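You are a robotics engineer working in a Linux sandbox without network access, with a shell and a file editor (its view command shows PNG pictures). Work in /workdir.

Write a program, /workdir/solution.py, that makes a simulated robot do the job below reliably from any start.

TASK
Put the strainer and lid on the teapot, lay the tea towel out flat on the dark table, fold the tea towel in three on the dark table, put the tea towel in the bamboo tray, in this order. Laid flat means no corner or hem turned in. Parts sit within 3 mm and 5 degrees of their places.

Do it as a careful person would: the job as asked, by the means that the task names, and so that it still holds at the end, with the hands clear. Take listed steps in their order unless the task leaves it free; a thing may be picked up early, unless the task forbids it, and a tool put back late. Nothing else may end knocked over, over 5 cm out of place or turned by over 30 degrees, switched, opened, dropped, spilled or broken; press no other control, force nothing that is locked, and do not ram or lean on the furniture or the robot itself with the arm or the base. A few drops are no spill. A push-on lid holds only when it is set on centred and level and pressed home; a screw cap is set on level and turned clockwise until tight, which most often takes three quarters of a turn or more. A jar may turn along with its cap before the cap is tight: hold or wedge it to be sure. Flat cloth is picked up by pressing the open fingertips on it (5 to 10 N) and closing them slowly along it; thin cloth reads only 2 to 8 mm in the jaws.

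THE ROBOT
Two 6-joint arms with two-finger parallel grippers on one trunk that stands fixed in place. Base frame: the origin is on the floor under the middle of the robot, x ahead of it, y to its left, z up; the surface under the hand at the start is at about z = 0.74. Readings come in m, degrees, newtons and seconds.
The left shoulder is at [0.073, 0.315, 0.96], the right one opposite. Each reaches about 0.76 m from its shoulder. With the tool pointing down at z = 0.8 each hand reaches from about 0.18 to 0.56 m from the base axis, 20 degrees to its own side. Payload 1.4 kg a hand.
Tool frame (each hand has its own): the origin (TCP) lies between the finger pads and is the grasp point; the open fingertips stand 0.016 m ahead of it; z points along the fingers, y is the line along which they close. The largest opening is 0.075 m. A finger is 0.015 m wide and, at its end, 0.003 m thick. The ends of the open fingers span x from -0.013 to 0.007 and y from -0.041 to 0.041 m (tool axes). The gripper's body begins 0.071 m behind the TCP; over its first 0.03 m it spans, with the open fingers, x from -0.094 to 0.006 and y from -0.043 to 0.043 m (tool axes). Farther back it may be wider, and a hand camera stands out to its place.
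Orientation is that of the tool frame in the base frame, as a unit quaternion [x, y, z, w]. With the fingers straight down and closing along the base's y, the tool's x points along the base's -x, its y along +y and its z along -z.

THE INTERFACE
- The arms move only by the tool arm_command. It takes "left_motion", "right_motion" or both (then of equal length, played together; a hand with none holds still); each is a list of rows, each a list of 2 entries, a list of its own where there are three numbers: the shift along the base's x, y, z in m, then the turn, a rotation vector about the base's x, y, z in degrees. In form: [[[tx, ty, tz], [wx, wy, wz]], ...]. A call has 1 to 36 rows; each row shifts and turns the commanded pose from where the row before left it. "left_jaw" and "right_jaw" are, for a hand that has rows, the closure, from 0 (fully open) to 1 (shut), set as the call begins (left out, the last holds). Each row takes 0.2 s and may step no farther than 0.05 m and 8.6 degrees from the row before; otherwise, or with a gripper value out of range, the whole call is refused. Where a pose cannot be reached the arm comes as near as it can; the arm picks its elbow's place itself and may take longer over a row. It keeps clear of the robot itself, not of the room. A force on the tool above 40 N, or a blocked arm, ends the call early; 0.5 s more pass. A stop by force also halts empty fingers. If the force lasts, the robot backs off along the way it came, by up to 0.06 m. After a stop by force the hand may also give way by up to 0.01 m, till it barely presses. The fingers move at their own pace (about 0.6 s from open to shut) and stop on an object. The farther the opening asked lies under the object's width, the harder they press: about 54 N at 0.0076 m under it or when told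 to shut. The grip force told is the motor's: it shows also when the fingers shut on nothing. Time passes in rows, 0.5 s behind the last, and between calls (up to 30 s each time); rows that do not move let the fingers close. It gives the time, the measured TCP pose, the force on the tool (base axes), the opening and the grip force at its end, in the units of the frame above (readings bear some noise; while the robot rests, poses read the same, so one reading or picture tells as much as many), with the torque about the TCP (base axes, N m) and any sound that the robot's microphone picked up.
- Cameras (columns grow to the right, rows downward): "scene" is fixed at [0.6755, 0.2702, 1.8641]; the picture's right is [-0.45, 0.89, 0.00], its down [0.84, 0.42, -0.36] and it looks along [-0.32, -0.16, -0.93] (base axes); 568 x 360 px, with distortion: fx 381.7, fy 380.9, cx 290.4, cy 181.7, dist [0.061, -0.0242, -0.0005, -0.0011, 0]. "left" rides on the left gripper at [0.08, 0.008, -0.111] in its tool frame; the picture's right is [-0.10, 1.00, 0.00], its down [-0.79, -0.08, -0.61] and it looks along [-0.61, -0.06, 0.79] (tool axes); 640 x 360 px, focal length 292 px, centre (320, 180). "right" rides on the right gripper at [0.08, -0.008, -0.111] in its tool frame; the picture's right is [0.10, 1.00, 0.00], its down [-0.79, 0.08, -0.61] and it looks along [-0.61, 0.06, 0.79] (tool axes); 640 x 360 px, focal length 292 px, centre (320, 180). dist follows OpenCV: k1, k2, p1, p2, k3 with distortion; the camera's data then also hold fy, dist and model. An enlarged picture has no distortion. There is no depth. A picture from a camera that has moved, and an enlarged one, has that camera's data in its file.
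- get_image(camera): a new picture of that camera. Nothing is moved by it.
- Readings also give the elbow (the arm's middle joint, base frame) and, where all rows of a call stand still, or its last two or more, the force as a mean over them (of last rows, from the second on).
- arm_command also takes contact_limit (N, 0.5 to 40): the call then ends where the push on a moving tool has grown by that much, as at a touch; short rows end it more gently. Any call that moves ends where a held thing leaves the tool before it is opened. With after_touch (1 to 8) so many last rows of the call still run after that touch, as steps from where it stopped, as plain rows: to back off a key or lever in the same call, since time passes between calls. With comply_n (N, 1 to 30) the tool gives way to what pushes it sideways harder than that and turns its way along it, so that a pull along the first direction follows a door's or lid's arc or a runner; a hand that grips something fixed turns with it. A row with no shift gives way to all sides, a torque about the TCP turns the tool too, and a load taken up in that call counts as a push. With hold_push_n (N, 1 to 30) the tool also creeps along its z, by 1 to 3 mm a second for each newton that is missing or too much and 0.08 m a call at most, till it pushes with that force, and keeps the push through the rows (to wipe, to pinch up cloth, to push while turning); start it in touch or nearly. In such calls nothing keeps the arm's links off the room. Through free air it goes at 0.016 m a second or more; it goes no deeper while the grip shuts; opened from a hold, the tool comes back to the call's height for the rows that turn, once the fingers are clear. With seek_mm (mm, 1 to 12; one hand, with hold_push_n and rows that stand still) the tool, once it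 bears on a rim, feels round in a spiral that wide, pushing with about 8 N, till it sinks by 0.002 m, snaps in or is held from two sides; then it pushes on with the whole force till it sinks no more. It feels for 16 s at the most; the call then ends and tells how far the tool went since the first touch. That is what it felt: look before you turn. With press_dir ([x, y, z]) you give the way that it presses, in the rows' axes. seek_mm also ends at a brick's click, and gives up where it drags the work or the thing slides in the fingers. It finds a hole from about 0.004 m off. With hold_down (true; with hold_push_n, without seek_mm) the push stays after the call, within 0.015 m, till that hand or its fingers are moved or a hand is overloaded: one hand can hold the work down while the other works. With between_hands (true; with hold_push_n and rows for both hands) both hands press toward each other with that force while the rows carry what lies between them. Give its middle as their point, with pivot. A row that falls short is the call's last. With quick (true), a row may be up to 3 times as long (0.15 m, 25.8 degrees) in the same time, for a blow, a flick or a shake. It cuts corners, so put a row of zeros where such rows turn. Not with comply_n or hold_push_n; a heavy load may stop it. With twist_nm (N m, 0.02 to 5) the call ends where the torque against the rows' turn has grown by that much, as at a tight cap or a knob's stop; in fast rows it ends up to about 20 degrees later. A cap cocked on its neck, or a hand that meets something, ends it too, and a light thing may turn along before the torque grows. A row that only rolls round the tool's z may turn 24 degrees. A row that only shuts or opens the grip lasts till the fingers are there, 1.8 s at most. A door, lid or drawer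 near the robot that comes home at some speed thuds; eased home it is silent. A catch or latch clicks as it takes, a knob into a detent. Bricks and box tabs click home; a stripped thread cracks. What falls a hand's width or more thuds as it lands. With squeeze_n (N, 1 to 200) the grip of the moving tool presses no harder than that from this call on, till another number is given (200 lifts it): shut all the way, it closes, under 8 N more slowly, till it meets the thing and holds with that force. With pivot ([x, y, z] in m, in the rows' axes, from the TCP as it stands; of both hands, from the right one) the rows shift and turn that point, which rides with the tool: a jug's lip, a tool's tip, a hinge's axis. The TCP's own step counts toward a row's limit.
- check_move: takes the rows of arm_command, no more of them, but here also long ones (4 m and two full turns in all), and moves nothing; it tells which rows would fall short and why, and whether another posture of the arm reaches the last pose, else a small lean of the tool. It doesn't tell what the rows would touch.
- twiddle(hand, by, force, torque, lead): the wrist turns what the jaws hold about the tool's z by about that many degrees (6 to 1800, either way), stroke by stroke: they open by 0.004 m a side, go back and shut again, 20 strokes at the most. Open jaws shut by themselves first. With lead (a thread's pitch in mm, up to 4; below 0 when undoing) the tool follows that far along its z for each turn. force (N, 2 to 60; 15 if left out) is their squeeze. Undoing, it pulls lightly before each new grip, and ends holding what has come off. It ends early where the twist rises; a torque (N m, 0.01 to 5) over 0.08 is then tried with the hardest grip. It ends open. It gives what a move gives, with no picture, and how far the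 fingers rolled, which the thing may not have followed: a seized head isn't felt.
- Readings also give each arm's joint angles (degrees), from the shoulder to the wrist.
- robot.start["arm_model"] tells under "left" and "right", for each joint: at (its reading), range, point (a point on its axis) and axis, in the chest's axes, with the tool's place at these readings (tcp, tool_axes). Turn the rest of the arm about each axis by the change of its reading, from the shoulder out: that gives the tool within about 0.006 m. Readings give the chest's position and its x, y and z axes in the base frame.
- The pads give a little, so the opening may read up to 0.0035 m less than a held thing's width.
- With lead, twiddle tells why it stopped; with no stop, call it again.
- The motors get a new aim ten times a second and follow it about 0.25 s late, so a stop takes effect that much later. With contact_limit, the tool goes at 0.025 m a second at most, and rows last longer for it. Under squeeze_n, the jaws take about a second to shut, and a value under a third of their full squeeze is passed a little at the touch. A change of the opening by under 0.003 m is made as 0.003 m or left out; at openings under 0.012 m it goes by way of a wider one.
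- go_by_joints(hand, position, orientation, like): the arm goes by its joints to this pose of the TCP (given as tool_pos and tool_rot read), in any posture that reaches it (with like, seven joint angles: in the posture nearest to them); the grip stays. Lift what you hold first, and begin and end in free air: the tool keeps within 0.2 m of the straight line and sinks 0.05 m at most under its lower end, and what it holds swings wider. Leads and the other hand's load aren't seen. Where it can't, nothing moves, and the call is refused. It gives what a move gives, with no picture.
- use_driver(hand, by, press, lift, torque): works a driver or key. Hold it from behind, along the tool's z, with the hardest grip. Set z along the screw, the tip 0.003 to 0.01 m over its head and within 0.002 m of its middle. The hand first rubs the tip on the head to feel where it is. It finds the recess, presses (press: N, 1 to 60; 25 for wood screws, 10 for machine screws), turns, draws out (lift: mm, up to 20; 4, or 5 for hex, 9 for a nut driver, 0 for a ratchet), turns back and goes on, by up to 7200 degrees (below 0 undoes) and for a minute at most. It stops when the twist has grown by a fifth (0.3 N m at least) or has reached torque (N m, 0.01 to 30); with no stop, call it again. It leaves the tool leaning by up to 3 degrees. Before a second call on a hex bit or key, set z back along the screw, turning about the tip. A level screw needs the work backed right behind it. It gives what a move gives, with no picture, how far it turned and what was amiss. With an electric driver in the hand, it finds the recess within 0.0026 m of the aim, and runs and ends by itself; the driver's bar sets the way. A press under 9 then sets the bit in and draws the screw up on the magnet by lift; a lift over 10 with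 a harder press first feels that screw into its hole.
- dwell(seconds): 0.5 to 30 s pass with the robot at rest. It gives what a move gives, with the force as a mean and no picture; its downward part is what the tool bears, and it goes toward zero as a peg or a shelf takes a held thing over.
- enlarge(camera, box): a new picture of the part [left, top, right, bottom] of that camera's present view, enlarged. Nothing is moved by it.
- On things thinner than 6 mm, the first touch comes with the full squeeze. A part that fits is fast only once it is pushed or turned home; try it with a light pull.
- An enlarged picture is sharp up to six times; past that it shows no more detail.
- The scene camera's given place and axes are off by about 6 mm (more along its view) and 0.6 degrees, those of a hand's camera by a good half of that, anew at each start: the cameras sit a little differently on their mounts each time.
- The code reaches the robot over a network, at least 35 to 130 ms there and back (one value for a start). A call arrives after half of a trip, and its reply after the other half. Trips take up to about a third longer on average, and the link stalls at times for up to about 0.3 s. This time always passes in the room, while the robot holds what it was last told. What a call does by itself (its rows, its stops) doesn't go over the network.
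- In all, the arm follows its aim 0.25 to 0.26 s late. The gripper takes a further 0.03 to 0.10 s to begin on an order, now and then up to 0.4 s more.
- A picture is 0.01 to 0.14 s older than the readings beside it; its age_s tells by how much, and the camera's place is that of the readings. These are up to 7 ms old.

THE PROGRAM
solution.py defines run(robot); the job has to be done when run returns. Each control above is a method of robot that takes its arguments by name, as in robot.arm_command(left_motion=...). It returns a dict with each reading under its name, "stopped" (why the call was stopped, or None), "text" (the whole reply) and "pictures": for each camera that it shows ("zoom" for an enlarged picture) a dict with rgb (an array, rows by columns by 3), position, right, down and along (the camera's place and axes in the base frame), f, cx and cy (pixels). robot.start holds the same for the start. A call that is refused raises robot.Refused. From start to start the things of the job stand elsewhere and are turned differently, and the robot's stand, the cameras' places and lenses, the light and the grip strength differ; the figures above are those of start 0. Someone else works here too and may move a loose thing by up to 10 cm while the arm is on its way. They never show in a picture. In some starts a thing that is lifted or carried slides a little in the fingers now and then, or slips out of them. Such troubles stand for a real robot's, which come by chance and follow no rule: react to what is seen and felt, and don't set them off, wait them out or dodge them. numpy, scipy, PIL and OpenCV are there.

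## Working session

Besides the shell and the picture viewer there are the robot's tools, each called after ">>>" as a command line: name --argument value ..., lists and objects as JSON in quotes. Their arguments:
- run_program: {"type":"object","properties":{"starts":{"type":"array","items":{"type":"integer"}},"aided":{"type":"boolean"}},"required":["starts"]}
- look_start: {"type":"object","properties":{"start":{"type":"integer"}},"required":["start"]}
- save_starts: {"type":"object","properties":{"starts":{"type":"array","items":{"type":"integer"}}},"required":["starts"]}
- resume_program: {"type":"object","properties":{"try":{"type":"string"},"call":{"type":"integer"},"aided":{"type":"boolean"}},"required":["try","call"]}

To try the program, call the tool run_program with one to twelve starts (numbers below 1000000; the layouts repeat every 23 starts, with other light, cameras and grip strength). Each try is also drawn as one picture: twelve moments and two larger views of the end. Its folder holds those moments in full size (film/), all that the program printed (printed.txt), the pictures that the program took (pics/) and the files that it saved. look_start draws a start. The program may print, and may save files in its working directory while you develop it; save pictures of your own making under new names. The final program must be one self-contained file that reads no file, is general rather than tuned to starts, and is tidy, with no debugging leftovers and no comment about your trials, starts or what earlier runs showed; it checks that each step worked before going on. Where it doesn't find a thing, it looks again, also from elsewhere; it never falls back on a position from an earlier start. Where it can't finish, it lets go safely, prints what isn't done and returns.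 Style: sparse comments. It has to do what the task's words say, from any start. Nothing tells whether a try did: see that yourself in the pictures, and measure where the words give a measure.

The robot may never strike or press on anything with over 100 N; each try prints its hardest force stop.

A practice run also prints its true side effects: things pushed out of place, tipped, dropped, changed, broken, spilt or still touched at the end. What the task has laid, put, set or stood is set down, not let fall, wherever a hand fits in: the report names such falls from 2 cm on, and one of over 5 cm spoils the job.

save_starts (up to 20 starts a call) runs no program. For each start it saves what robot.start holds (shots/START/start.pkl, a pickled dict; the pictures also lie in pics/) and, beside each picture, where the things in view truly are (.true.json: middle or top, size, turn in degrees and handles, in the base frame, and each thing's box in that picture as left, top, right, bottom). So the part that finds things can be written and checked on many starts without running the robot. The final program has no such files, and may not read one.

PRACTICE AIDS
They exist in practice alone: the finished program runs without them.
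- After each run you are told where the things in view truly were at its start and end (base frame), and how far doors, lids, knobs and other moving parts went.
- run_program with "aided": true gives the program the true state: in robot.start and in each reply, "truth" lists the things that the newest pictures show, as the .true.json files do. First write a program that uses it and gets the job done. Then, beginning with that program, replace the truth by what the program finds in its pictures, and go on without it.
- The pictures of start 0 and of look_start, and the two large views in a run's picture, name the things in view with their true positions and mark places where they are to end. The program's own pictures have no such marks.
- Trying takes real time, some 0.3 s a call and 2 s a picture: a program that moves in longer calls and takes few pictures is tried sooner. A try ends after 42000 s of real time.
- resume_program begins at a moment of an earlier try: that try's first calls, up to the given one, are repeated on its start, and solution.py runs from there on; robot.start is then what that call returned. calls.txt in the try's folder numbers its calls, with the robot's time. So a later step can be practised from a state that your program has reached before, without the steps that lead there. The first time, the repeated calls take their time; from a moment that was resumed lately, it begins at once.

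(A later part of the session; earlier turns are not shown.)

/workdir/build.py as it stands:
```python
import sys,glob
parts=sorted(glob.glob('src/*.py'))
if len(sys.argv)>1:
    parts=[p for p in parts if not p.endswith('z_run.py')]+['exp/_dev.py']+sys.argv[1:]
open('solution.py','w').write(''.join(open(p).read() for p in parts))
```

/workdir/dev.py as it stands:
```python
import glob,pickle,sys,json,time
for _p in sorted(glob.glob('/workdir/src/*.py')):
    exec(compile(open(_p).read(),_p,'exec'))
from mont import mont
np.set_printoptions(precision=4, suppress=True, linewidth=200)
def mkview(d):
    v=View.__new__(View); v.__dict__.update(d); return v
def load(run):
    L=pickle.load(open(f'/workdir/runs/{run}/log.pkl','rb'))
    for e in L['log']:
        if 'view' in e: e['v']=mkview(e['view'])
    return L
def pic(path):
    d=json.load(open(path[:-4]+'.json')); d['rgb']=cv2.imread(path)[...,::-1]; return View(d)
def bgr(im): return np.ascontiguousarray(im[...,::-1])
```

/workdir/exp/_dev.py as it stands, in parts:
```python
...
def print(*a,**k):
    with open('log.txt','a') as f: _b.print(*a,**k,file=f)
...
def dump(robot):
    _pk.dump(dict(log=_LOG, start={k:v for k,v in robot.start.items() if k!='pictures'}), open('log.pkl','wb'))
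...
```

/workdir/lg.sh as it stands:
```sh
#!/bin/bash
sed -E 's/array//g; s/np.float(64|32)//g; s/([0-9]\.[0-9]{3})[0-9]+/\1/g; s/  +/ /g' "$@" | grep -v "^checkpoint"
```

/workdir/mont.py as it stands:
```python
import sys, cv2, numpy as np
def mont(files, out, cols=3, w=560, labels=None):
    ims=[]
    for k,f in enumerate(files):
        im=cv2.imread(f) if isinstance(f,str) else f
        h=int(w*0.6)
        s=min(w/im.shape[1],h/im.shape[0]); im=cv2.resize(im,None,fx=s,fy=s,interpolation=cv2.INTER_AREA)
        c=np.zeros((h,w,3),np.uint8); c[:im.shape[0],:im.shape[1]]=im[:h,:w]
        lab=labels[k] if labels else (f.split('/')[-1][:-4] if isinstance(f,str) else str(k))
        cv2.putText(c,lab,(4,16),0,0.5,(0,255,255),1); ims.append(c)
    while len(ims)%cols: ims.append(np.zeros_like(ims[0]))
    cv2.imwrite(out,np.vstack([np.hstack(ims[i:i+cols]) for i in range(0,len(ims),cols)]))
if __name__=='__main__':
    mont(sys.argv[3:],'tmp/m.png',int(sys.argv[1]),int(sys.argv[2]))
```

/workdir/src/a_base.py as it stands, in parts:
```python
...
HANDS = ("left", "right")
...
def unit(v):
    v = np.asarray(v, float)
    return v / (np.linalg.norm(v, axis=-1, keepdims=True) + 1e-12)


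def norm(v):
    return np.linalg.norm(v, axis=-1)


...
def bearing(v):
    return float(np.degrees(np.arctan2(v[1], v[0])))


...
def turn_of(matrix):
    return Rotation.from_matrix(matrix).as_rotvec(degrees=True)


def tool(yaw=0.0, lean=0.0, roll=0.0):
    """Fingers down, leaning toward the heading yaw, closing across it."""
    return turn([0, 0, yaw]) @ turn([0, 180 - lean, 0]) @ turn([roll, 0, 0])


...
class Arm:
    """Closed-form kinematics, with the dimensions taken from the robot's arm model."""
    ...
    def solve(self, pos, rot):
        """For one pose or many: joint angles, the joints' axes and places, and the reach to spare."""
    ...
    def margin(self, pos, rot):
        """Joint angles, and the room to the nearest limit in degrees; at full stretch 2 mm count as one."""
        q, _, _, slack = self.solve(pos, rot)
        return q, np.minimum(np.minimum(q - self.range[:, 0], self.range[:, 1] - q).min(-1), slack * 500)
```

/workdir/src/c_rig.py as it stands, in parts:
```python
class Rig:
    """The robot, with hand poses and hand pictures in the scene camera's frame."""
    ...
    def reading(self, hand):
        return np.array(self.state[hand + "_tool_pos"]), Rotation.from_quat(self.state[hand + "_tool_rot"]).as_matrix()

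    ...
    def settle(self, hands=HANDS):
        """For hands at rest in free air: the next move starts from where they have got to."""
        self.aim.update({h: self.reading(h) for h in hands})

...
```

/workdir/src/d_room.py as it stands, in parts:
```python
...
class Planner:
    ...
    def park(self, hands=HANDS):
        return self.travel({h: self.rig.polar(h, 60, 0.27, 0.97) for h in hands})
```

View /workdir/start0/pics/000_scene.png

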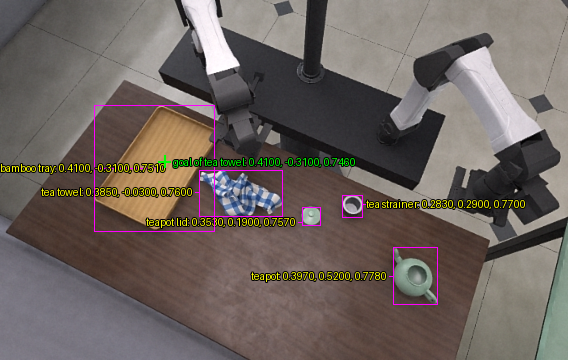

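```bash
cd /workdir && ls runs runs/011_start9 && python3 -c "
import json
d=json.load(open('shots/0/pics/000_scene.true.json'))
for t in d['things']: print(t)
print({k:v for k,v in d.items() if k!='things'})
" && ./lg.sh runs/011_start9/log.txt | head -50 && tail -3 runs/011_start9/texts.txt | cut -c1-1200
```

```text
runs:
003_start0
004_start0
005_start0
005_start3
006_start0
006_start1
006_start2
006_start3
006_start5
006_start6
007_start0
007_start10
007_start2
007_start5
008_start10
009_start0
009_start10
009_start13
009_start14
009_start16
009_start19
009_start2
009_start5
009_start6
009_start9
010_start0
010_start13
010_start16
010_start2
010_start5
010_start9
011_start9

runs/011_start9:
calls.txt
ck_s0.pkl
ck_s1.pkl
ck_s2.pkl
ck_s3.pkl
ck_s4.pkl
film
film.png
log.pkl
log.txt
moves.txt
pics
printed.txt
solution.py
texts.txt
{'name': 'teapot', 'centre': [0.397, 0.52, 0.778], 'size': [0.18, 0.101, 0.076], 'yaw': 62.0, 'tilt': 0, 'foot_top_z': [0.74, 0.816], 'box': [393, 247, 437, 304]}
{'name': 'tea strainer', 'centre': [0.283, 0.29, 0.77], 'size': [0.058, 0.058, 0.06], 'yaw': -4.0, 'tilt': 0, 'foot_top_z': [0.74, 0.8], 'box': [342, 195, 362, 217]}
{'name': 'teapot lid', 'centre': [0.353, 0.19, 0.757], 'size': [0.058, 0.058, 0.035], 'yaw': -62.0, 'tilt': 0, 'foot_top_z': [0.74, 0.775], 'box': [302, 207, 320, 225]}
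{'name': 'tea towel', 'centre': [0.385, -0.03, 0.76], 'corners': [[0.399, -0.177, 0.741], [0.403, 0.072, 0.741], [0.352, 0.092, 0.741], [0.372, -0.18, 0.748]], 'top_z': 0.812, 'own_corners': [[0.403, 0.072, 0.741], [0.347, 0.009, 0.741], [0.399, -0.177, 0.741], [0.389, -0.053, 0.796]], 'lies_open': 0.18, 'box': [199, 170, 282, 216]}
{'name': 'dark table', 'top': [0.485, 0.05, 0.74], 'size': [1.28, 0.58], 'yaw': -90.0}
{'name': 'towel tray', 'top': [0.41, -0.31, 0.746], 'size': [0.218, 0.358], 'yaw': -90.0}
{'name': 'bamboo tray', 'centre': [0.41, -0.31, 0.751], 'size': [0.23, 0.37, 0.022], 'yaw': -90.0, 'tilt': 0, 'foot_top_z': [0.74, 0.762], 'box': [94, 105, 214, 231]}
{'time_s': 0.0}
s0 area 0.115 box [0.41 0.302] call 3 t 192.5 real 1746
 towel [[0.657, -0.126, 0.746], [0.609, 0.16, 0.741], [0.258, 0.147, 0.761], [0.254, -0.128, 0.741]] open 0.93 top 0.761 sides [0.29 0.352 0.276 0.403] diag [0.484 0.457]
edge slow pinch False [0.0, 0.0]
s1 area 0.112 box [0.418 0.301] call 17 t 207.0 real 1815
 towel [[0.657, -0.126, 0.746], [0.609, 0.16, 0.741], [0.258, 0.147, 0.761], [0.254, -0.128, 0.741]] open 0.93 top 0.761 sides [0.29 0.352 0.276 0.403] diag [0.484 0.457]
straddle fling pinch True [0.004, 0.002]
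span 0.289
[hang] t=225.1 real=2021 | l: [0.409 0.172 1.195] F=[-1. 0. -2.] w=2.0 gf=50.8 | r: [ 0.409 -0.13 1.198] F=[-5. -2. -9.] w=2.0 gf=50.6
 towel [[0.419, -0.038, 0.824], [0.418, 0.223, 0.879], [0.411, 0.152, 1.136], [0.416, -0.123, 1.182]] open 0.11 top 1.203 sides [0.267 0.267 0.279 0.368] diag [0.365 0.46 ]
[flung] t=229.9 real=2082 | l: [0.468 0.165 0.85 ] F=[-3. 1. -1.] w=2.0 gf=50.5 | r: [ 0.469 -0.13 0.847] F=[-4. -0. -3.] w=2.0 gf=50.6
 towel [[0.774, -0.062, 0.744], [0.731, 0.226, 0.741], [0.433, 0.161, 0.795], [0.465, -0.13, 0.833]] open 0.75 top 0.848 sides [0.291 0.31 0.295 0.329] diag [0.411 0.454]
s2 area 0.100 box [0.351 0.311] call 43 t 238.1 real 2138
 towel [[0.717, -0.055, 0.744], [0.664, 0.232, 0.741], [0.35, 0.157, 0.761], [0.377, -0.119, 0.741]] open 0.8 top 0.761 sides [0.292 0.323 0.278 0.346] diag [0.424 0.453]
tip slow pinch True [0.001, 0.002]
span 0.256
[hang] t=252.4 real=2274 | l: [0.405 0.153 1.198] F=[-0. -2. -1.] w=1.7 gf=51.4 | r: [ 0.404 -0.115 1.2 ] F=[-0. -0. -0.] w=2.0 gf=50.9
 towel [[0.442, -0.125, 0.818], [0.435, 0.163, 0.808], [0.401, 0.17, 1.208], [0.405, -0.09, 1.187]] open 0.13 top 1.208 sides [0.288 0.402 0.261 0.372] diag [0.491 0.457]
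[far] t=255.0 real=2311 | l: [0.707 0.151 1.173] F=[-12. 0. -5.] w=1.7 gf=51.0 | r: [ 0.703 -0.113 1.181] F=[-16. -1. -8.] w=2.0 gf=50.9
 towel [[0.749, -0.14, 0.808], [0.776, 0.145, 0.787], [0.696, 0.169, 1.174], [0.715, -0.084, 1.173]] open 0.16 top 1.181 sides [0.287 0.396 0.254 0.371] diag [0.482 0.453]
s3 area 0.124 box [0.422 0.303] call 66 t 264.5 real 2406
 towel [[0.656, -0.121, 0.744], [0.66, 0.17, 0.741], [0.247, 0.179, 0.753], [0.254, -0.102, 0.741]] open 1.0 top 0.753 sides [0.291 0.413 0.281 0.402] diag [0.507 0.489]
bis fling pinch True [0.002, 0.003]
span 0.265
[hang] t=283.9 real=2605 | l: [0.405 0.159 1.194] F=[-2. 1. -4.] w=1.7 gf=50.7 | r: [ 0.408 -0.118 1.2 ] F=[-1. -1. -1.] w=2.7 gf=6.6
 towel [[0.456, -0.136, 0.839], [0.452, 0.15, 0.829], [0.4, 0.166, 1.187], [0.418, -0.108, 1.17]] open 0.1 top 1.214 sides [0.286 0.362 0.275 0.334] diag [0.464 0.429]
[flung] t=288.2 real=2664 | l: [0.466 0.156 0.848] F=[ 4. -4. -1.] w=1.7 gf=51.1 | r: [ 0.463 -0.115 0.851] F=[ 9. 5. -0.] w=2.7 gf=6.4
 towel [[0.782, -0.126, 0.745], [0.691, 0.14, 0.741], [0.455, 0.165, 0.846], [0.448, -0.111, 0.821]] open 0.7 top 0.848 sides [0.281 0.26 0.277 0.343] diag [0.449 0.358]
s4 area 0.121 box [0.428 0.305] call 91 t 296.9 real 2731
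 towel [[0.637, -0.162, 0.744], [0.672, 0.13, 0.741], [0.268, 0.173, 0.756], [0.231, -0.103, 0.74]] open 0.97 top 0.756 sides [0.294 0.407 0.279 0.41 ] diag [0.499 0.499]
chest position: [-0.0001, 0.0001, 0.9601]
chest axes: [[1.0, 0.0, 0.0], [0.0, 1.0, 0.0], [0.0, 0.0, 1.0]]
stops so far: 1
```

```bash
cd /workdir && python3 -c "
import json
for s in range(23):
    d={t['name']:t for t in json.load(open(f'shots/{s}/pics/000_scene.true.json'))['things']}
    g=lambda n:(d[n]['centre'][:2] if n in d else None)
    T=d['dark table']; tr=d['bamboo tray']
    print(s,'near',round(T['top'][0]-.29,3),'ty',T['top'][1],'tray',g('bamboo tray'),tr['yaw'],'pot',g('teapot'),d['teapot']['yaw'],'str',g('tea strainer'),'lid',g('teapot lid'),'tow',g('tea towel'))
"; python3 -c "
import pickle
s=pickle.load(open('shots/0/start.pkl','rb')); print(s['arm_model']['left']['range'])"; cat runs/011_start9/printed.txt | tail -5 | cut -c1-600; sed -n 1,14p runs/011_start9/moves.txt | cut -c1-260
```

```text
0 near 0.195 ty 0.05 tray [0.41, -0.31] -90.0 pot [0.397, 0.52] 62.0 str [0.283, 0.29] lid [0.353, 0.19] tow [0.385, -0.03]
1 near 0.245 ty -0.1 tray [0.46, -0.46] -90.0 pot [0.631, 0.135] -13.0 str [0.478, 0.173] lid [0.316, 0.149] tow [0.547, -0.109]
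2 near 0.245 ty -0.05 tray [0.46, -0.41] -90.0 pot [0.479, 0.326] -41.0 str [0.296, 0.349] lid [0.348, 0.034] tow [0.514, -0.111]
3 near 0.195 ty -0.1 tray [0.41, -0.46] -90.0 pot [0.515, 0.146] 26.0 str [0.33, 0.282] lid [0.29, 0.1] tow [0.441, -0.167]
[[-148.0, 173.0], [-88.0, 118.0], [0.0, 0.0], [2.0, 175.0], [-88.0, 88.0], [2.0, 178.0], [-118.0, 118.0]]
1 n=3 dt=1.3 | l tip=[0.195 0.533 0.969] lag=[-0.  0. -0.] z=[ 0. -0. -1.] F=[-5. -4. -3.] w=52.7/0 | r tip=[ 0.195 -0.536  0.97 ] lag=[0. 3. 0.] z=[-0. -0. -1.] F=[ 4. -7.  4.] w=52.7/0 
4 n=22 dt=5.8 | l tip=[0.277 0.129 0.861] lag=[-1. -2. -2.] z=[-0.  0. -1.] F=[1. 0. 2.] w=29.6/0 | r tip=[ 0.275 -0.126  0.862] lag=[ 0. -1. -2.] z=[-0. -0. -1.] F=[-0. -0.  2.] w=29.9/0 
7 n=3 dt=1.4 | l tip=[0.274 0.133 0.844] lag=[  1.  -7. -74.] z=[-0.  0. -1.] F=[ 1.  0. -0.] w=29.6/0 | r tip=[ 0.276 -0.127  0.831] lag=[ -1.  -1. -61.] z=[ 0.  0. -1.] F=[-5. -5.  0.] w=29.9/0 
8 n=8 dt=0.8 | l tip=[0.281 0.127 0.834] lag=[  -5.   -1. -108.] z=[ 0.  0. -1.] F=[2. 1. 2.] w=29.6/0 | r tip=[ 0.275 -0.127  0.832] lag=[   0.   -1. -106.] z=[ 0. -0. -1.] F=[-2. -2.  1.] w=29.9/0 
9 n=2 dt=1.2 | l tip=[0.281 0.127 0.833] lag=[  -5.   -1. -108.] z=[ 0.  0. -1.] F=[1. 1. 1.] w=0.0/39 | r tip=[ 0.275 -0.126  0.832] lag=[   0.   -1. -106.] z=[ 0.  0. -1.] F=[-0. -0.  1.] w=0.0/39 
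10 n=3 dt=0.7 | l tip=[0.281 0.127 0.833] lag=[ -5.  -1. -58.] z=[ 0.  0. -1.] F=[1. 1. 1.] w=0.0/39 | r tip=[ 0.273 -0.129  0.834] lag=[  2.   1. -58.] z=[-0. -0. -1.] F=[-2. -1. -2.] w=0.0/39 
13 n=1 dt=1.3 | l tip=[0.281 0.127 0.831] lag=[ -5.  -1. -56.] z=[ 0. -0. -1.] F=[1. 0. 1.] w=52.4/0 | r tip=[ 0.272 -0.13   0.835] lag=[  3.   2. -59.] z=[-0. -0. -1.] F=[-2. -2. -1.] w=52.7/0 
14 n=2 dt=0.9 | l tip=[0.278 0.131 0.879] lag=[ -3.  -4. -54.] z=[ 0.  0. -1.] F=[-1.  2. -2.] w=52.4/0 | r tip=[ 0.271 -0.128  0.886] lag=[  3.   0. -59.] z=[-0. -0. -1.] F=[-0. -3. -3.] w=52.7/0 
15 n=20 dt=2.4 | l tip=[0.259 0.243 0.993] lag=[-65. 274. -23.] z=[-0.1 -0.1 -1. ] F=[ 1. -1.  1.] w=52.4/0 | r tip=[ 0.247 -0.254  1.002] lag=[ -51. -281.  -32.] z=[-0.1  0.1 -1. ] F=[ 1. -0.  1.] w=52.7/0 
18 n=9 dt=3.1 | l tip=[0.316 0.141 0.863] lag=[ 2. -0. -3.] z=[ 0.  0. -1.] F=[-0.  1.  2.] w=41.5/0 | r tip=[ 0.265 -0.126  0.861] lag=[-1.  0. -1.] z=[-0.  0. -1.] F=[1. 3. 2.] w=40.8/0 
21 n=3 dt=1.7 | l tip=[0.318 0.14  0.77 ] lag=[-0.  0.  0.] z=[ 0.  0. -1.] F=[ 2. -2.  1.] w=41.5/0 | r tip=[ 0.261 -0.127  0.769] lag=[2. 1. 1.] z=[ 0. -0. -1.] F=[ 2. -0.  4.] w=40.8/0 
22 n=3 dt=1.2 | l tip=[0.319 0.139 0.739] lag=[ -1.   1. -14.] z=[-0.  0. -1.] F=[-0.  0. 13.] w=41.5/0 | r tip=[ 0.264 -0.125  0.736] lag=[ -1.  -1. -11.] z=[ 0.  0. -1.] F=[-5. -3. 15.] w=40.5/0 
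23 n=2 dt=5.8 | l tip=[0.32  0.14  0.739] lag=[ -2.   0. -14.] z=[ 0.  0. -1.] F=[-2.  0. 12.] w=4.1/6 | r tip=[ 0.275 -0.122  0.736] lag=[-11.  -4. -11.] z=[ 0.  0. -1.] F=[-1. -0. 12.] w=2.4/51 
24 n=3 dt=1.1 | l tip=[0.317 0.142 0.77 ] lag=[ 1. -2.  4.] z=[ 0.  0. -1.] F=[-0.  0. -1.] w=2.0/50 | r tip=[ 0.266 -0.129  0.771] lag=[-3.  2.  4.] z=[ 0. -0. -1.] F=[ 1.  1. -2.] w=2.4/52 Traceback (most recent call last):
  File "<string>", line 6, in <module>
    T=d['dark table']; tr=d['bamboo tray']
      ~^^^^^^^^^^^^^^
KeyError: 'dark table'
```

```bash
cd /workdir && python3 -c "
import json
for s in range(4,23):
    d={t['name']:t for t in json.load(open(f'shots/{s}/pics/000_scene.true.json'))['things']}
    g=lambda n:(d[n]['centre'][:2] if n in d else None)
    print(s,'tray',g('bamboo tray'),d.get('bamboo tray',{}).get('yaw'),'pot',g('teapot'),d.get('teapot',{}).get('yaw'),'str',g('tea strainer'),'lid',g('teapot lid'),'tow',g('tea towel'))
"; grep -n "^7 " -A3 runs/011_start9/texts.txt | cut -c1-700 | head; grep -n "^15 " -A3 runs/011_start9/texts.txt | cut -c1-700 | head -5
```

```text
4 tray [0.41, -0.36] -90.0 pot [0.627, 0.152] -147.0 str [0.264, 0.209] lid [0.258, 0.448] tow [0.482, -0.056]
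5 tray [0.41, -0.36] -90.0 pot [0.444, 0.345] -73.0 str [0.366, 0.5] lid [0.297, 0.207] tow [0.473, -0.055]
6 tray [0.41, -0.46] -90.0 pot [0.551, 0.25] -115.0 str [0.41, 0.204] lid [0.278, 0.028] tow [0.39, -0.185]
7 tray None None pot [0.58, 0.322] -98.0 str [0.404, 0.474] lid [0.349, 0.188] tow [0.478, -0.124]
8 tray None None pot [0.55, 0.223] -118.0 str [0.384, 0.435] lid [0.408, 0.158] tow [0.519, -0.048]
9 tray [0.46, -0.36] -90.0 pot [0.554, 0.346] -81.0 str [0.321, 0.429] lid [0.366, 0.245] tow [0.456, -0.075]
10 tray [0.41, -0.46] -90.0 pot [0.448, 0.303] 40.0 str [0.249, 0.283] lid [0.475, 0.137] tow [0.411, -0.105]
11 tray [0.46, -0.31] -90.0 pot [0.397, 0.25] 3.0 str [0.293, 0.459] lid [0.384, 0.39] tow [0.471, 0.049]
12 tray [0.51, -0.31] -90.0 pot [0.49, 0.407] 12.0 str [0.342, 0.326] lid [0.372, 0.233] tow [0.615, 0.039]
13 tray [0.46, -0.31] -90.0 pot [0.596, 0.303] 60.0 str [0.336, 0.488] lid [0.402, 0.309] tow [0.55, -0.004]
14 tray [0.46, -0.41] -90.0 pot [0.555, 0.221] -72.0 str [0.245, 0.259] lid [0.337, 0.241] tow [0.46, -0.1]
15 tray [0.46, -0.51] -90.0 pot [0.602, 0.08] -109.0 str [0.311, 0.132] lid [0.32, 0.002] tow [0.434, -0.233]
16 tray [0.41, -0.41] -90.0 pot [0.521, 0.321] -149.0 str [0.285, 0.182] lid [0.343, 0.086] tow [0.404, -0.073]
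17 tray None None pot [0.545, 0.22] -47.0 str [0.376, 0.296] lid [0.362, 0.073] tow [0.465, -0.115]
18 tray [0.51, -0.31] -90.0 pot [0.59, 0.46] 143.0 str [0.411, 0.424] lid [0.417, 0.225] tow [0.469, -0.008]
19 tray [0.41, -0.36] -90.0 pot [0.418, 0.429] 109.0 str [0.273, 0.386] lid [0.207, 0.267] tow [0.484, 0.036]
20 tray [0.41, -0.51] -90.0 pot [0.388, 0.026] 160.0 str [0.521, 0.212] lid [0.302, 0.284] tow [0.383, -0.236]
21 tray [0.51, -0.46] -90.0 pot [0.468, 0.095] -16.0 str [0.414, 0.454] lid [0.401, 0.255] tow [0.509, -0.153]
22 tray [0.51, -0.41] -90.0 pot [0.57, 0.304] -54.0 str [0.363, 0.346] lid [0.374, 0.251] tow [0.517, -0.042]
43:7 t: 199.7
44-left_tool_pos: [0.2749, 0.1427, 0.8616]
45-left_tool_rot: [0.726, 0.686, -0.007, -0.037]
46-left_wrist_force: [1.4, 0.0, -0.1]
179:15 t: 207.0
180-left_tool_pos: [0.2586, 0.2515, 1.0105]
181-left_tool_rot: [0.342, 0.935, -0.083, -0.042]
182-left_wrist_force: [0.6, -1.0, 0.8]
```

```bash
cd /workdir && sed -n 43,62p runs/011_start9/texts.txt | cut -c1-500; grep -v -E "^(left_|right_|chest|stops so far|[0-9]+ t:)" runs/*/texts.txt | cut -d: -f2- | sed -E 's/-?[0-9]+(\.[0-9]+)?/N/g' | sort | uniq -c | sort -rn | head -20 | cut -c1-400; python3 -c "
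import pickle
s=pickle.load(open('shots/0/start.pkl','rb')); print(list(s.keys()))"
```

```text
7 t: 199.7
left_tool_pos: [0.2749, 0.1427, 0.8616]
left_tool_rot: [0.726, 0.686, -0.007, -0.037]
left_wrist_force: [1.4, 0.0, -0.1]
left_ft_torque: [0.06, 0.08, 0.05]
left_gripper_width: 0.0296
left_gripper_force: 0.0
left_joint angles: [43.1, 14.6, 0.0, 116.5, 53.2, 89.4, -50.1]
left_elbow: [0.123, 0.2411, 1.2161]
left hand out of reach, approached as far as the arm can: row 1 (row 1: the arm would meet the other arm; short by 0.017 m and 0.0 degrees)
right_tool_pos: [0.2674, -0.1123, 0.8493]
right_tool_rot: [-0.705, 0.709, 0.011, 0.01]
right_wrist_force: [-4.8, -4.7, 0.4]
right_ft_torque: [-0.06, -0.06, -0.09]
right_gripper_width: 0.0299
right_gripper_force: 0.1
right_joint angles: [47.5, 14.6, 0.0, 118.7, 45.4, 88.8, -42.2]
right_elbow: [0.1189, -0.236, 1.2151]
left joints allow a turn about the tool's z of: [0.0, -180.0]
right joints allow a turn about the tool's z of: [0.0, -70.0]
    102  [N, N]
      8  row N (row N: the arm would meet the other arm; short by N m and N degrees)
      3 the right forearm leant on something, up to N N
      2  row N (row N: joint N at its end (N is at the shoulder); short by N m and N degrees)
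      1 the left forearm leant on something, up to N N
      1  the arm was blocked (arm near the other arm); the commanded pose is now the measured one
['stopped', 'text', 't', 'left_tool_pos', 'left_tool_rot', 'left_wrist_force', 'left_ft_torque', 'left_gripper_width', 'left_gripper_force', 'left_joint angles', 'left_elbow', 'right_tool_pos', 'right_tool_rot', 'right_wrist_force', 'right_ft_torque', 'right_gripper_width', 'right_gripper_force', 'right_joint angles', 'right_elbow', 'chest position', 'chest axes', 'pictures', 'arm_model']
```

```bash
cd /workdir && grep -n -E "leant|at its end|^[0-9]+ t:" runs/011_start9/texts.txt | grep -B1 -E "leant|at its end" | cut -c1-260; grep -E "^(1[3-9]|3[0-9]|4[0-3]|5[6-9]|6[0-4]) " runs/011_start9/moves.txt | cut -c1-220; grep -h -E "^(left|right)_joint" runs/011_start9/texts.txt | sed -n 13,20p
```

```text
43:7 t: 199.7
63:the right forearm leant on something, up to 5 N
66:8 t: 200.5
86:the right forearm leant on something, up to 4 N
--
179:15 t: 207.0
188:left hand out of reach, approached as far as the arm can: row 8 (row 8: joint 4 at its end (1 is at the shoulder); short by 0.024 m and 8.0 degrees)
197:right hand out of reach, approached as far as the arm can: row 8 (row 8: joint 4 at its end (1 is at the shoulder); short by 0.009 m and 3.0 degrees)
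--
435:38 t: 231.4
456:the left forearm leant on something, up to 6 N
--
1041:86 t: 290.2
1061:the right forearm leant on something, up to 9 N
13 n=1 dt=1.3 | l tip=[0.281 0.127 0.831] lag=[ -5.  -1. -56.] z=[ 0. -0. -1.] F=[1. 0. 1.] w=52.4/0 | r tip=[ 0.272 -0.13   0.835] lag=[  3.   2. -59.] z=[-0. -0. -1.] F=[-2. -2. -1.] w=52.7/0 
14 n=2 dt=0.9 | l tip=[0.278 0.131 0.879] lag=[ -3.  -4. -54.] z=[ 0.  0. -1.] F=[-1.  2. -2.] w=52.4/0 | r tip=[ 0.271 -0.128  0.886] lag=[  3.   0. -59.] z=[-0. -0. -1.] F=[-0. -3. -3.] w=52.7/0 
15 n=20 dt=2.4 | l tip=[0.259 0.243 0.993] lag=[-65. 274. -23.] z=[-0.1 -0.1 -1. ] F=[ 1. -1.  1.] w=52.4/0 | r tip=[ 0.247 -0.254  1.002] lag=[ -51. -281.  -32.] z=[-0.1  0.1 -1. ] F=[ 1. -0.  1.] w=52.7/0 
18 n=9 dt=3.1 | l tip=[0.316 0.141 0.863] lag=[ 2. -0. -3.] z=[ 0.  0. -1.] F=[-0.  1.  2.] w=41.5/0 | r tip=[ 0.265 -0.126  0.861] lag=[-1.  0. -1.] z=[-0.  0. -1.] F=[1. 3. 2.] w=40.8/0 
30 n=1 dt=0.8 | l tip=[0.42  0.167 1.185] lag=[-3.  5. -2.] z=[ 0.7 -0.3 -0.6] F=[-1.  0. -2.] w=2.0/51 | r tip=[ 0.419 -0.123  1.188] lag=[-2. -9. -2.] z=[ 0.7  0.4 -0.6] F=[-5. -2. -9.] w=2.0/51 
34 n=3 dt=1.5 | l tip=[0.382 0.164 1.181] lag=[-2.  1. -1.] z=[ 0.7 -0.3 -0.6] F=[ 1. -2.  2.] w=2.0/51 | r tip=[ 0.381 -0.125  1.181] lag=[-0.  0. -1.] z=[ 0.6  0.3 -0.8] F=[-3. -4. -8.] w=2.0/51 
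36 n=6 dt=2.2 | l tip=[0.468 0.165 0.834] lag=[-4.  1.  6.] z=[ 0.  0. -1.] F=[-3.  1. -1.] w=2.0/50 | r tip=[ 0.47  -0.13   0.831] lag=[-5.  5.  9.] z=[ 0. -0. -1.] F=[-4. -0. -3.] w=2.0/51 
38 n=6 dt=1.5 | l tip=[0.391 0.159 0.804] lag=[-122.    4.  -54.] z=[-0.2  0.1 -1. ] F=[ 0. -1.  0.] w=2.0/52 | r tip=[ 0.389 -0.125  0.801] lag=[-124.    3.  -55.] z=[-0.2 -0.1 -1. ] F=[-0.  1. -0.] w=2.0/51 STOP stoppe
39 n=1 dt=1.2 | l tip=[0.389 0.162 0.805] lag=[ 1. -3. -1.] z=[-0.2  0.1 -1. ] F=[ 1. -1. -1.] w=52.4/0 | r tip=[ 0.39  -0.126  0.802] lag=[-1.  1. -1.] z=[-0.2 -0.1 -1. ] F=[ 1.  1. -1.] w=52.4/0 
40 n=2 dt=0.9 | l tip=[0.389 0.163 0.855] lag=[ 1. -4. -1.] z=[-0.2  0.1 -1. ] F=[ 1. -2. -2.] w=52.4/0 | r tip=[ 0.386 -0.128  0.853] lag=[ 3.  3. -2.] z=[-0.2 -0.1 -1. ] F=[-1. -2. -2.] w=52.4/0 
41 n=19 dt=4.6 | l tip=[0.195 0.538 0.973] lag=[-0. -4. -4.] z=[-0. -0. -1.] F=[-1. -3. -1.] w=52.4/0 | r tip=[ 0.195 -0.537  0.972] lag=[-0.  4. -2.] z=[-0.  0. -1.] F=[-3.  8. -4.] w=52.4/0 
59 n=8 dt=2.6 | l tip=[0.723 0.147 1.17 ] lag=[-1.  1.  9.] z=[ 1.  -0.2 -0.2] F=[-12.   0.  -5.] w=1.7/51 | r tip=[ 0.718 -0.109  1.178] lag=[2. 0. 2.] z=[ 0.9  0.3 -0.2] F=[-16.  -1.  -8.] w=2.0/51 
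61 n=16 dt=4.1 | l tip=[0.276 0.148 0.751] lag=[-11.   0.  -3.] z=[ 0.  0. -1.] F=[ 0. -2.  2.] w=1.7/51 | r tip=[ 0.274 -0.106  0.749] lag=[-9. -2. -2.] z=[ 0.  0. -1.] F=[2. 0. 3.] w=2.0/51 
62 n=1 dt=1.1 | l tip=[0.27  0.153 0.749] lag=[-6. -4. -1.] z=[ 0.  0. -1.] F=[-1. -0.  1.] w=52.7/0 | r tip=[ 0.267 -0.114  0.747] lag=[-3.  6.  1.] z=[ 0. -0. -1.] F=[-1. -1.  1.] w=52.7/0 
63 n=2 dt=1.0 | l tip=[0.267 0.154 0.796] lag=[-3. -6.  2.] z=[ 0.  0. -1.] F=[-0.  0. -2.] w=52.7/0 | r tip=[ 0.264 -0.116  0.793] lag=[-0.  7.  5.] z=[ 0. -0. -1.] F=[ 0. -1. -4.] w=52.7/0 
64 n=13 dt=3.3 | l tip=[0.2   0.543 0.968] lag=[-4. -8.  2.] z=[ 0.   0.1 -1. ] F=[-1. -4. -4.] w=52.7/0 | r tip=[ 0.197 -0.542  0.968] lag=[-2.  8.  1.] z=[ 0. -0. -1.] F=[-3.  6. -4.] w=52.7/0 
left_joint angles: [43.2, 15.7, 0.0, 118.0, 48.5, 89.5, -50.3]
right_joint angles: [47.7, 14.6, 0.0, 118.0, 47.6, 88.9, -42.3]
left_joint angles: [43.0, 11.2, 0.0, 111.9, 59.9, 89.5, -50.5]
right_joint angles: [47.9, 10.1, 0.0, 111.1, 58.7, 88.8, -42.1]
left_joint angles: [12.4, -0.6, 0.0, 99.2, 87.5, 81.3, -28.2]
right_joint angles: [13.2, -3.9, 0.0, 100.3, 87.6, 80.7, -18.9]
left_joint angles: [37.1, 17.0, 0.0, 108.4, 57.5, 89.2, -56.3]
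right_joint angles: [48.8, 10.4, 0.0, 116.5, 51.9, 88.4, -39.9]
```

```bash
cd /workdir
cat > exp/e9.py <<'E'
@guarded
def run(robot):
    rig=Rig(robot); rig.park(); rig.settle()
    rng=np.random.default_rng(0); out=[]
    n=0
    while n<500:
        x=rng.uniform(.24,.62); z=rng.choice([.76,.76,.9,1.15]); y0=rng.uniform(-.15,.15); dx=rng.choice([0,0,rng.uniform(-.1,.1)])
        sym=rng.random()<.5
        a=[rng.uniform(-140,85),rng.choice([0,0,rng.uniform(-30,40)])]
        b=a if sym else [rng.uniform(-140,85),rng.choice([0,0,rng.uniform(-30,40)])]
        if z>1.1: a=[a[0]*.3,rng.uniform(30,80)]; b=[b[0]*.3,a[1]]
        R={'left':tool(*a),'right':tool(-b[0],b[1])}
        rows={}; ok=True; P0={}
        for h,s in zip(HANDS,(1,-1)):
            p=np.array([x+s*dx/2,y0+s*.215,z]); P0[h]=p
            ok&=all(rig.arms[h].margin(p-[0,s*d,0],R[h])[1]>3 for d in(0,.06,.12))
            p0,r0=rig.reading(h); w=turn_of(R[h]@r0.T)
            rows[h+'_motion']=[[((p-p0)/6).tolist(),(w/6).tolist()]]*6+[[[0,-s*.006,0],[0,0,0]]]*30
        if not ok: continue
        n+=1
        try: r=robot.check_move(**rows); t=r['text']
        except robot.Refused as e: t='REF '+str(e)
        out.append((P0,R,t))
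        if n==1: print(list(r.keys()))
    _pk.dump(out,open('probe.pkl','wb'))
E
python3 build.py exp/e9.py
```

```text
(no output)
```

>>> run_program --starts '[0]'

```text
start 0: the program ran to its end; ended at 44 s after 501 calls; force stops 0; side effects: none; picture: runs/012_start0/film.png
truly, at the start (base frame, m): teapot middle [0.397, 0.52, 0.778], turned 62.0 degrees; tea strainer middle [0.283, 0.29, 0.77], turned -4.0 degrees; teapot lid middle [0.353, 0.19, 0.757], turned -62.0 degrees; tea towel middle [0.385, -0.03, 0.76], its own corners [[0.403, 0.072, 0.741], [0.347, 0.009, 0.741], [0.399, -0.177, 0.741], [0.389, -0.053, 0.796]], 18% lying open; dark table top [0.485, 0.05, 0.74], turned -90.0 degrees; towel tray top [0.41, -0.31, 0.746], turned -90.0 degrees; bamboo tray middle [0.41, -0.31, 0.751], turned -90.0 degrees
truly, at the end (base frame, m): teapot middle [0.397, 0.52, 0.778], turned 62.0 degrees; tea strainer middle [0.283, 0.29, 0.77], turned -4.0 degrees; teapot lid middle [0.353, 0.19, 0.757], turned -62.0 degrees; tea towel middle [0.385, -0.03, 0.76], its own corners [[0.403, 0.072, 0.741], [0.347, 0.009, 0.741], [0.399, -0.177, 0.741], [0.389, -0.053, 0.796]], 18% lying open; dark table top [0.485, 0.05, 0.74], turned -90.0 degrees; towel tray top [0.41, -0.31, 0.746], turned -90.0 degrees; bamboo tray middle [0.41, -0.31, 0.751], turned -90.0 degrees
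```

```bash
cd /workdir; cat runs/012_start0/log.txt; python3 -c "
import pickle
o=pickle.load(open('runs/012_start0/probe.pkl','rb'))
for P,R,t in o[:3]: print(t[:700]); print('--')
"
```

```text
['stopped', 'text', 'every row is in reach', 'pictures']
every row is in reach
--
right hand would fall short: row 33 (row 33: the arm would meet the other arm; short by 0.005 m and 0.0 degrees; another posture of the arm reaches the last pose)
--
right hand would fall short: row 3, 4, 5, 6, 7, 8, 9, 10, 11, 12, 13, 14, 15, 16, 17, 18, 19, 20, 21, 22, 23, 24, 25, 26, 27, 28, 29, 30, 31, 32, 33, 34, 35, 36 (row 3: joint 6 at its end (1 is at the shoulder); short by 0.021 m and 6.0 degrees; no clear posture reaches the last pose from here; it does with the tool turned by [11.0, -10.0, 0.0] degrees about the base axes)
--
```

```bash
cd /workdir && cat > t16.py <<'E'
from dev import *
import re
start=pickle.load(open('shots/0/start.pkl','rb'))
A={h:Arm(start['arm_model'][h],np.array(start['chest position'])) for h in HANDS}
o=pickle.load(open('runs/012_start0/probe.pkl','rb'))
D=[]; why=collections.Counter()
for P,R,t in o:
    m=re.findall(r'\(row (\d+): ([^;]*);',t)
    if not m: D.append((P,R,None)); why['free']+=1; continue
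    k,w=min((int(a),b) for a,b in m); why[re.sub(r'\d','N',w)+(' early' if k<=7 else '')]+=1
    if 'other arm' in w and k>7: D.append((P,R,k-6))
print(why)
def frames(h,p,R):
    q,ax,pl,_=A[h].solve(p,R); return p,R,pl,ax
# capsule model
def caps(h,p,R,v):
    p,R,pl,ax=frames(h,p,R)
    T=lambda x,y,z:p+R@np.array([x,y,z])
    return [(pl[2],pl[3],v[0]),(pl[3]-ax[3]*v[1],pl[3]+ax[3]*v[1],v[2]),(pl[4]-ax[4]*v[3],pl[4]+ax[4]*v[4],v[5]),
      (T(-.044,0,-.17),T(-.044,0,-.1),v[6]),(T(v[7],0,v[8]),T(v[7],0,v[8]),v[9]),(T(0,0,-.07),T(0,0,0),v[10]),(T(-.08,0,-.085),T(0,0,-.085),v[11])]
def gap(P,R,k,v,arg=False):
    S=[]
    for h,s in zip(HANDS,(1,-1)):
        c=caps(h,P[h]-[0,s*.006*k,0],R[h],v)
        S.append((np.concatenate([np.linspace(a,b,5) for a,b,r in c]),np.repeat([r for a,b,r in c],5)))
    g=norm(S[0][0][:,None]-S[1][0])-S[0][1][:,None]-S[1][1]
    return (g.min(),tuple(sorted(np.array(np.unravel_index(g.argmin(),g.shape))//5))) if arg else g.min()
def res(v): return np.r_[[gap(P,R,k-.5,v) if k else min(0,gap(P,R,30,v)) for P,R,k in D],(v-v0)*.05]
v0=np.array([.04,.03,.045,.03,.05,.045,.04,.085,-.115,.04,.03,.04])
f=optimize.least_squares(res,v0,diff_step=1e-2,loss='soft_l1',f_scale=.005,max_nfev=25)
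print(f.x.round(3)); r=f.fun[:len(D)]; print(len(D),np.percentile(r,[0,2,10,50,90,98,100]).round(3))
print(collections.Counter(tuple(int(i) for i in gap(P,R,k-.5,f.x,True)[1]) for P,R,k in D if k))
sep=[(.43-.012*k) for P,R,k in D if k]; print(np.percentile(sep,[0,10,50,90,100]))
print(A['left'].link,A['left'].wrist,A['left'].upper,A['left'].fore)
E
time python3 t16.py
```

```text
Counter({'free': 238, 'the arm would meet the other arm': 127, 'joint N at its end (N is at the shoulder) early': 47, "the arm can't take that pose from this posture": 38, 'joint N at its end (N is at the shoulder)': 27, "the arm would meet the robot's body early": 18, 'the arm is stretched': 5})
[ 0.001  0.041  0.002  0.073  0.128  0.007  0.003  0.107 -0.142  0.002  0.007  0.001]
365 [-0.012 -0.009 -0.005  0.     0.007  0.027  0.057]
Counter({(2, 2): 118, (2, 3): 3, (4, 4): 2, (3, 4): 2, (6, 6): 1, (1, 2): 1})
[0.07  0.094 0.154 0.226 0.274]
0.07397812651910325 [-0.044  -0.     -0.1663] 0.2639794120760178 0.2522279128090307
real	0m42.371s
user	0m42.401s
sys	0m0.087s
```

```bash
cd /workdir && cat > t16.py <<'E'
from dev import *
import re
start=pickle.load(open('shots/0/start.pkl','rb'))
A={h:Arm(start['arm_model'][h],np.array(start['chest position'])) for h in HANDS}
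o=pickle.load(open('runs/012_start0/probe.pkl','rb'))
D=[]
for P,R,t in o:
    m=re.findall(r'\(row (\d+): ([^;]*); short by ([\d.]+)',t)
    if not m: D.append((P,R,30,0)); continue
    k,w,s=min((int(a),b,float(c)) for a,b,c in m)
    if 'other arm' in w and k>7: D.append((P,R,k-6-.5,1))
    elif k>8: D.append((P,R,k-7,0))
def frames(h,p,R):
    q,ax,pl,_=A[h].solve(p,R)
    f=unit(pl[3]-pl[2]); l=unit(pl[4]-pl[3])
    F=[(pl[3],np.c_[np.cross(ax[3],f),ax[3],f]),(pl[4],np.c_[ax[4],np.cross(l,ax[4]),l]),(pl[4],np.c_[ax[4],np.cross(R[:,2],ax[4]),R[:,2]]),(p,R)]
    return F,q
FR={h:[frames(h,P[h]-[0,s*.006*k,0],R[h]) for P,R,k,c in D] for h,s in zip(HANDS,(1,-1))}
O={h:np.array([[f[0] for f in F] for F,q in FR[h]]) for h in HANDS}; M={h:np.array([[f[1] for f in F] for F,q in FR[h]]) for h in HANDS}
hit=np.array([d[3] for d in D])>0
if __name__=='__main__':
    rows=[]
    for i,(P,R,k,c) in enumerate(D):
        if c and R['left'][2,2]<-.999 and R['right'][2,2]<-.999 and abs(P['left'][0]-P['right'][0])<1e-6:
            rows.append((round(bearing(-R['left'][:,0])),round(-bearing(-R['right'][:,0])),round(.43-.012*k,3),round(P['left'][0],2),round((P['left'][1]+P['right'][1])/2,2),round(norm(O['left'][i,1]-O['right'][i,1]),3)))
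    for r in sorted(rows): print(*r,end=' | ')
    link=[0,1,1,2,2,3,3,3,3]
    def gaps(v):
        v=v.reshape(-1,4); C=[O[h][:,link]+np.einsum('nkij,kj->nki',M[h][:,link],v[:,:3]) for h in HANDS]
        g=norm(C[0][:,:,None]-C[1][:,None])-v[:,3,None]-v[:,3]
        return g.reshape(len(g),-1)
    v0=np.array([[0,0,0,.04],[.04,0,0,.04],[-.04,0,0,.04],[.03,0,0,.04],[-.03,0,0,.04],[.08,0,-.12,.03],[-.07,0,-.1,.04],[-.044,0,-.13,.04],[0,0,-.03,.03]]).ravel()
    def res(v):
        g=gaps(v).min(1); return np.r_[np.where(hit,g,np.minimum(g,0)),(v-v0)*.06]
    rng=np.random.default_rng(0)
    f=min((optimize.least_squares(res,v0+rng.normal(0,.015,v0.size),loss='soft_l1',f_scale=.005,max_nfev=40) for _ in range(12)),key=lambda f:f.cost)
    print(); print(f.x.reshape(-1,4).round(3)); r=f.fun[:len(D)]; print(len(D),np.percentile(r,[0,2,10,50,90,98,100]).round(3))
    print(collections.Counter(tuple(sorted(divmod(int(a),len(link)))) for a in gaps(f.x).argmin(1)[hit]))
E
time python3 t16.py
```

```text
-112 -29 0.172 0.46 0.04 0.123 | -108 -108 0.22 0.36 -0.12 0.136 | -108 -87 0.22 0.35 -0.08 0.135 | -107 -107 0.22 0.44 -0.07 0.136 | -107 34 0.136 0.43 0.07 0.129 | -103 -103 0.22 0.37 0.13 0.134 | -100 -110 0.232 0.32 0.06 0.148 | -98 -98 0.232 0.43 -0.01 0.145 | -80 18 0.148 0.38 -0.07 0.123 | -73 -73 0.22 0.38 0.1 0.136 | -64 -54 0.232 0.3 -0.0 0.157 | -62 -62 0.244 0.25 0.03 0.166 | -59 -100 0.232 0.3 -0.05 0.154 | -59 -59 0.232 0.31 -0.02 0.157 | -56 -65 0.244 0.27 -0.01 0.168 | -55 -88 0.22 0.4 -0.04 0.142 | -51 27 0.172 0.26 0.03 0.159 | -48 -48 0.22 0.31 -0.02 0.154 | -43 -43 0.196 0.3 0.14 0.136 | -40 51 0.124 0.32 -0.12 0.13 | -38 71 0.112 0.39 0.13 0.128 | -33 -33 0.184 0.43 -0.06 0.136 | -29 47 0.124 0.38 0.1 0.135 | -28 -80 0.208 0.3 -0.03 0.147 | -27 64 0.136 0.29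 -0.01 0.157 | -25 -94 0.172 0.5 0.04 0.117 | -23 -75 0.184 0.4 0.03 0.128 | -19 -19 0.16 0.41 0.09 0.131 | -15 -15 0.16 0.36 -0.07 0.138 | -14 -13 0.16 0.26 -0.1 0.14 | -7 -7 0.148 0.44 -0.03 0.137 | -5 -5 0.136 0.39 0.15 0.128 | -2 75 0.112 0.28 -0.05 0.156 | 4 33 0.112 0.43 -0.03 0.14 | 9 -18 0.172 0.25 -0.0 0.165 | 20 20 0.1 0.47 0.05 0.13 | 24 -49 0.16 0.4 -0.05 0.145 | 26 26 0.1 0.39 0.05 0.139 | 28 28 0.112 0.3 0.03 0.154 | 40 40 0.076 0.33 0.14 0.133 | 46 -113 0.136 0.31 0.1 0.136 | 56 13 0.088 0.33 -0.06 0.136 | 60 -90 0.148 0.39 -0.13 0.144 | 60 -26 0.124 0.31 -0.03 0.143 | 71 71 0.076 0.28 -0.02 0.159 | 
[[-0.001 -0.002  0.009  0.004]
 [ 0.088  0.025 -0.003  0.013]
 [-0.042  0.049  0.036  0.015]
 [ 0.086 -0.048  0.018  0.014]
 [-0.017 -0.03   0.002  0.002]
 [ 0.152 -0.01  -0.095  0.005]
 [-0.142  0.018 -0.114  0.009]
 [-0.05  -0.044 -0.131  0.012]
 [ 0.001 -0.001 -0.025  0.027]]
435 [-0.018 -0.009 -0.003  0.     0.004  0.016  0.027]
Counter({(1, 3): 45, (3, 3): 22, (3, 7): 16, (1, 1): 14, (2, 3): 6, (1, 4): 5, (3, 6): 4, (6, 7): 4, (5, 5): 4, (2, 6): 3, (1, 6): 2, (1, 2): 1, (2, 5): 1})
real	0m19.005s
user	0m33.031s
sys	0m4.198s
```

```bash
cd /workdir
python3 - <<'E'
from dev import *
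L=load('011_start9')['log']
print([e['tag'] for e in L])
ims=[bgr(e['v'].rgb) for e in L if e['tag'] in('s3','s4')]
p=[e for e in L if e['tag'] in('~p','~h')]
ims=[cv2.resize(i,(640,400)) for i in ims]
cv2.imwrite('tmp/m.png',np.vstack([np.hstack(ims),np.hstack([bgr(e['v'].rgb) for e in p[6:8]])]))
E
```

```text
['s0', '~p', '~p', 's1', '~p', '~p', '~hang', '~h', '~h', '~flung', 's2', '~p', '~p', '~hang', '~h', '~h', '~far', 's3', '~p', '~p', '~hang', '~h', '~h', '~flung', 's4']
```

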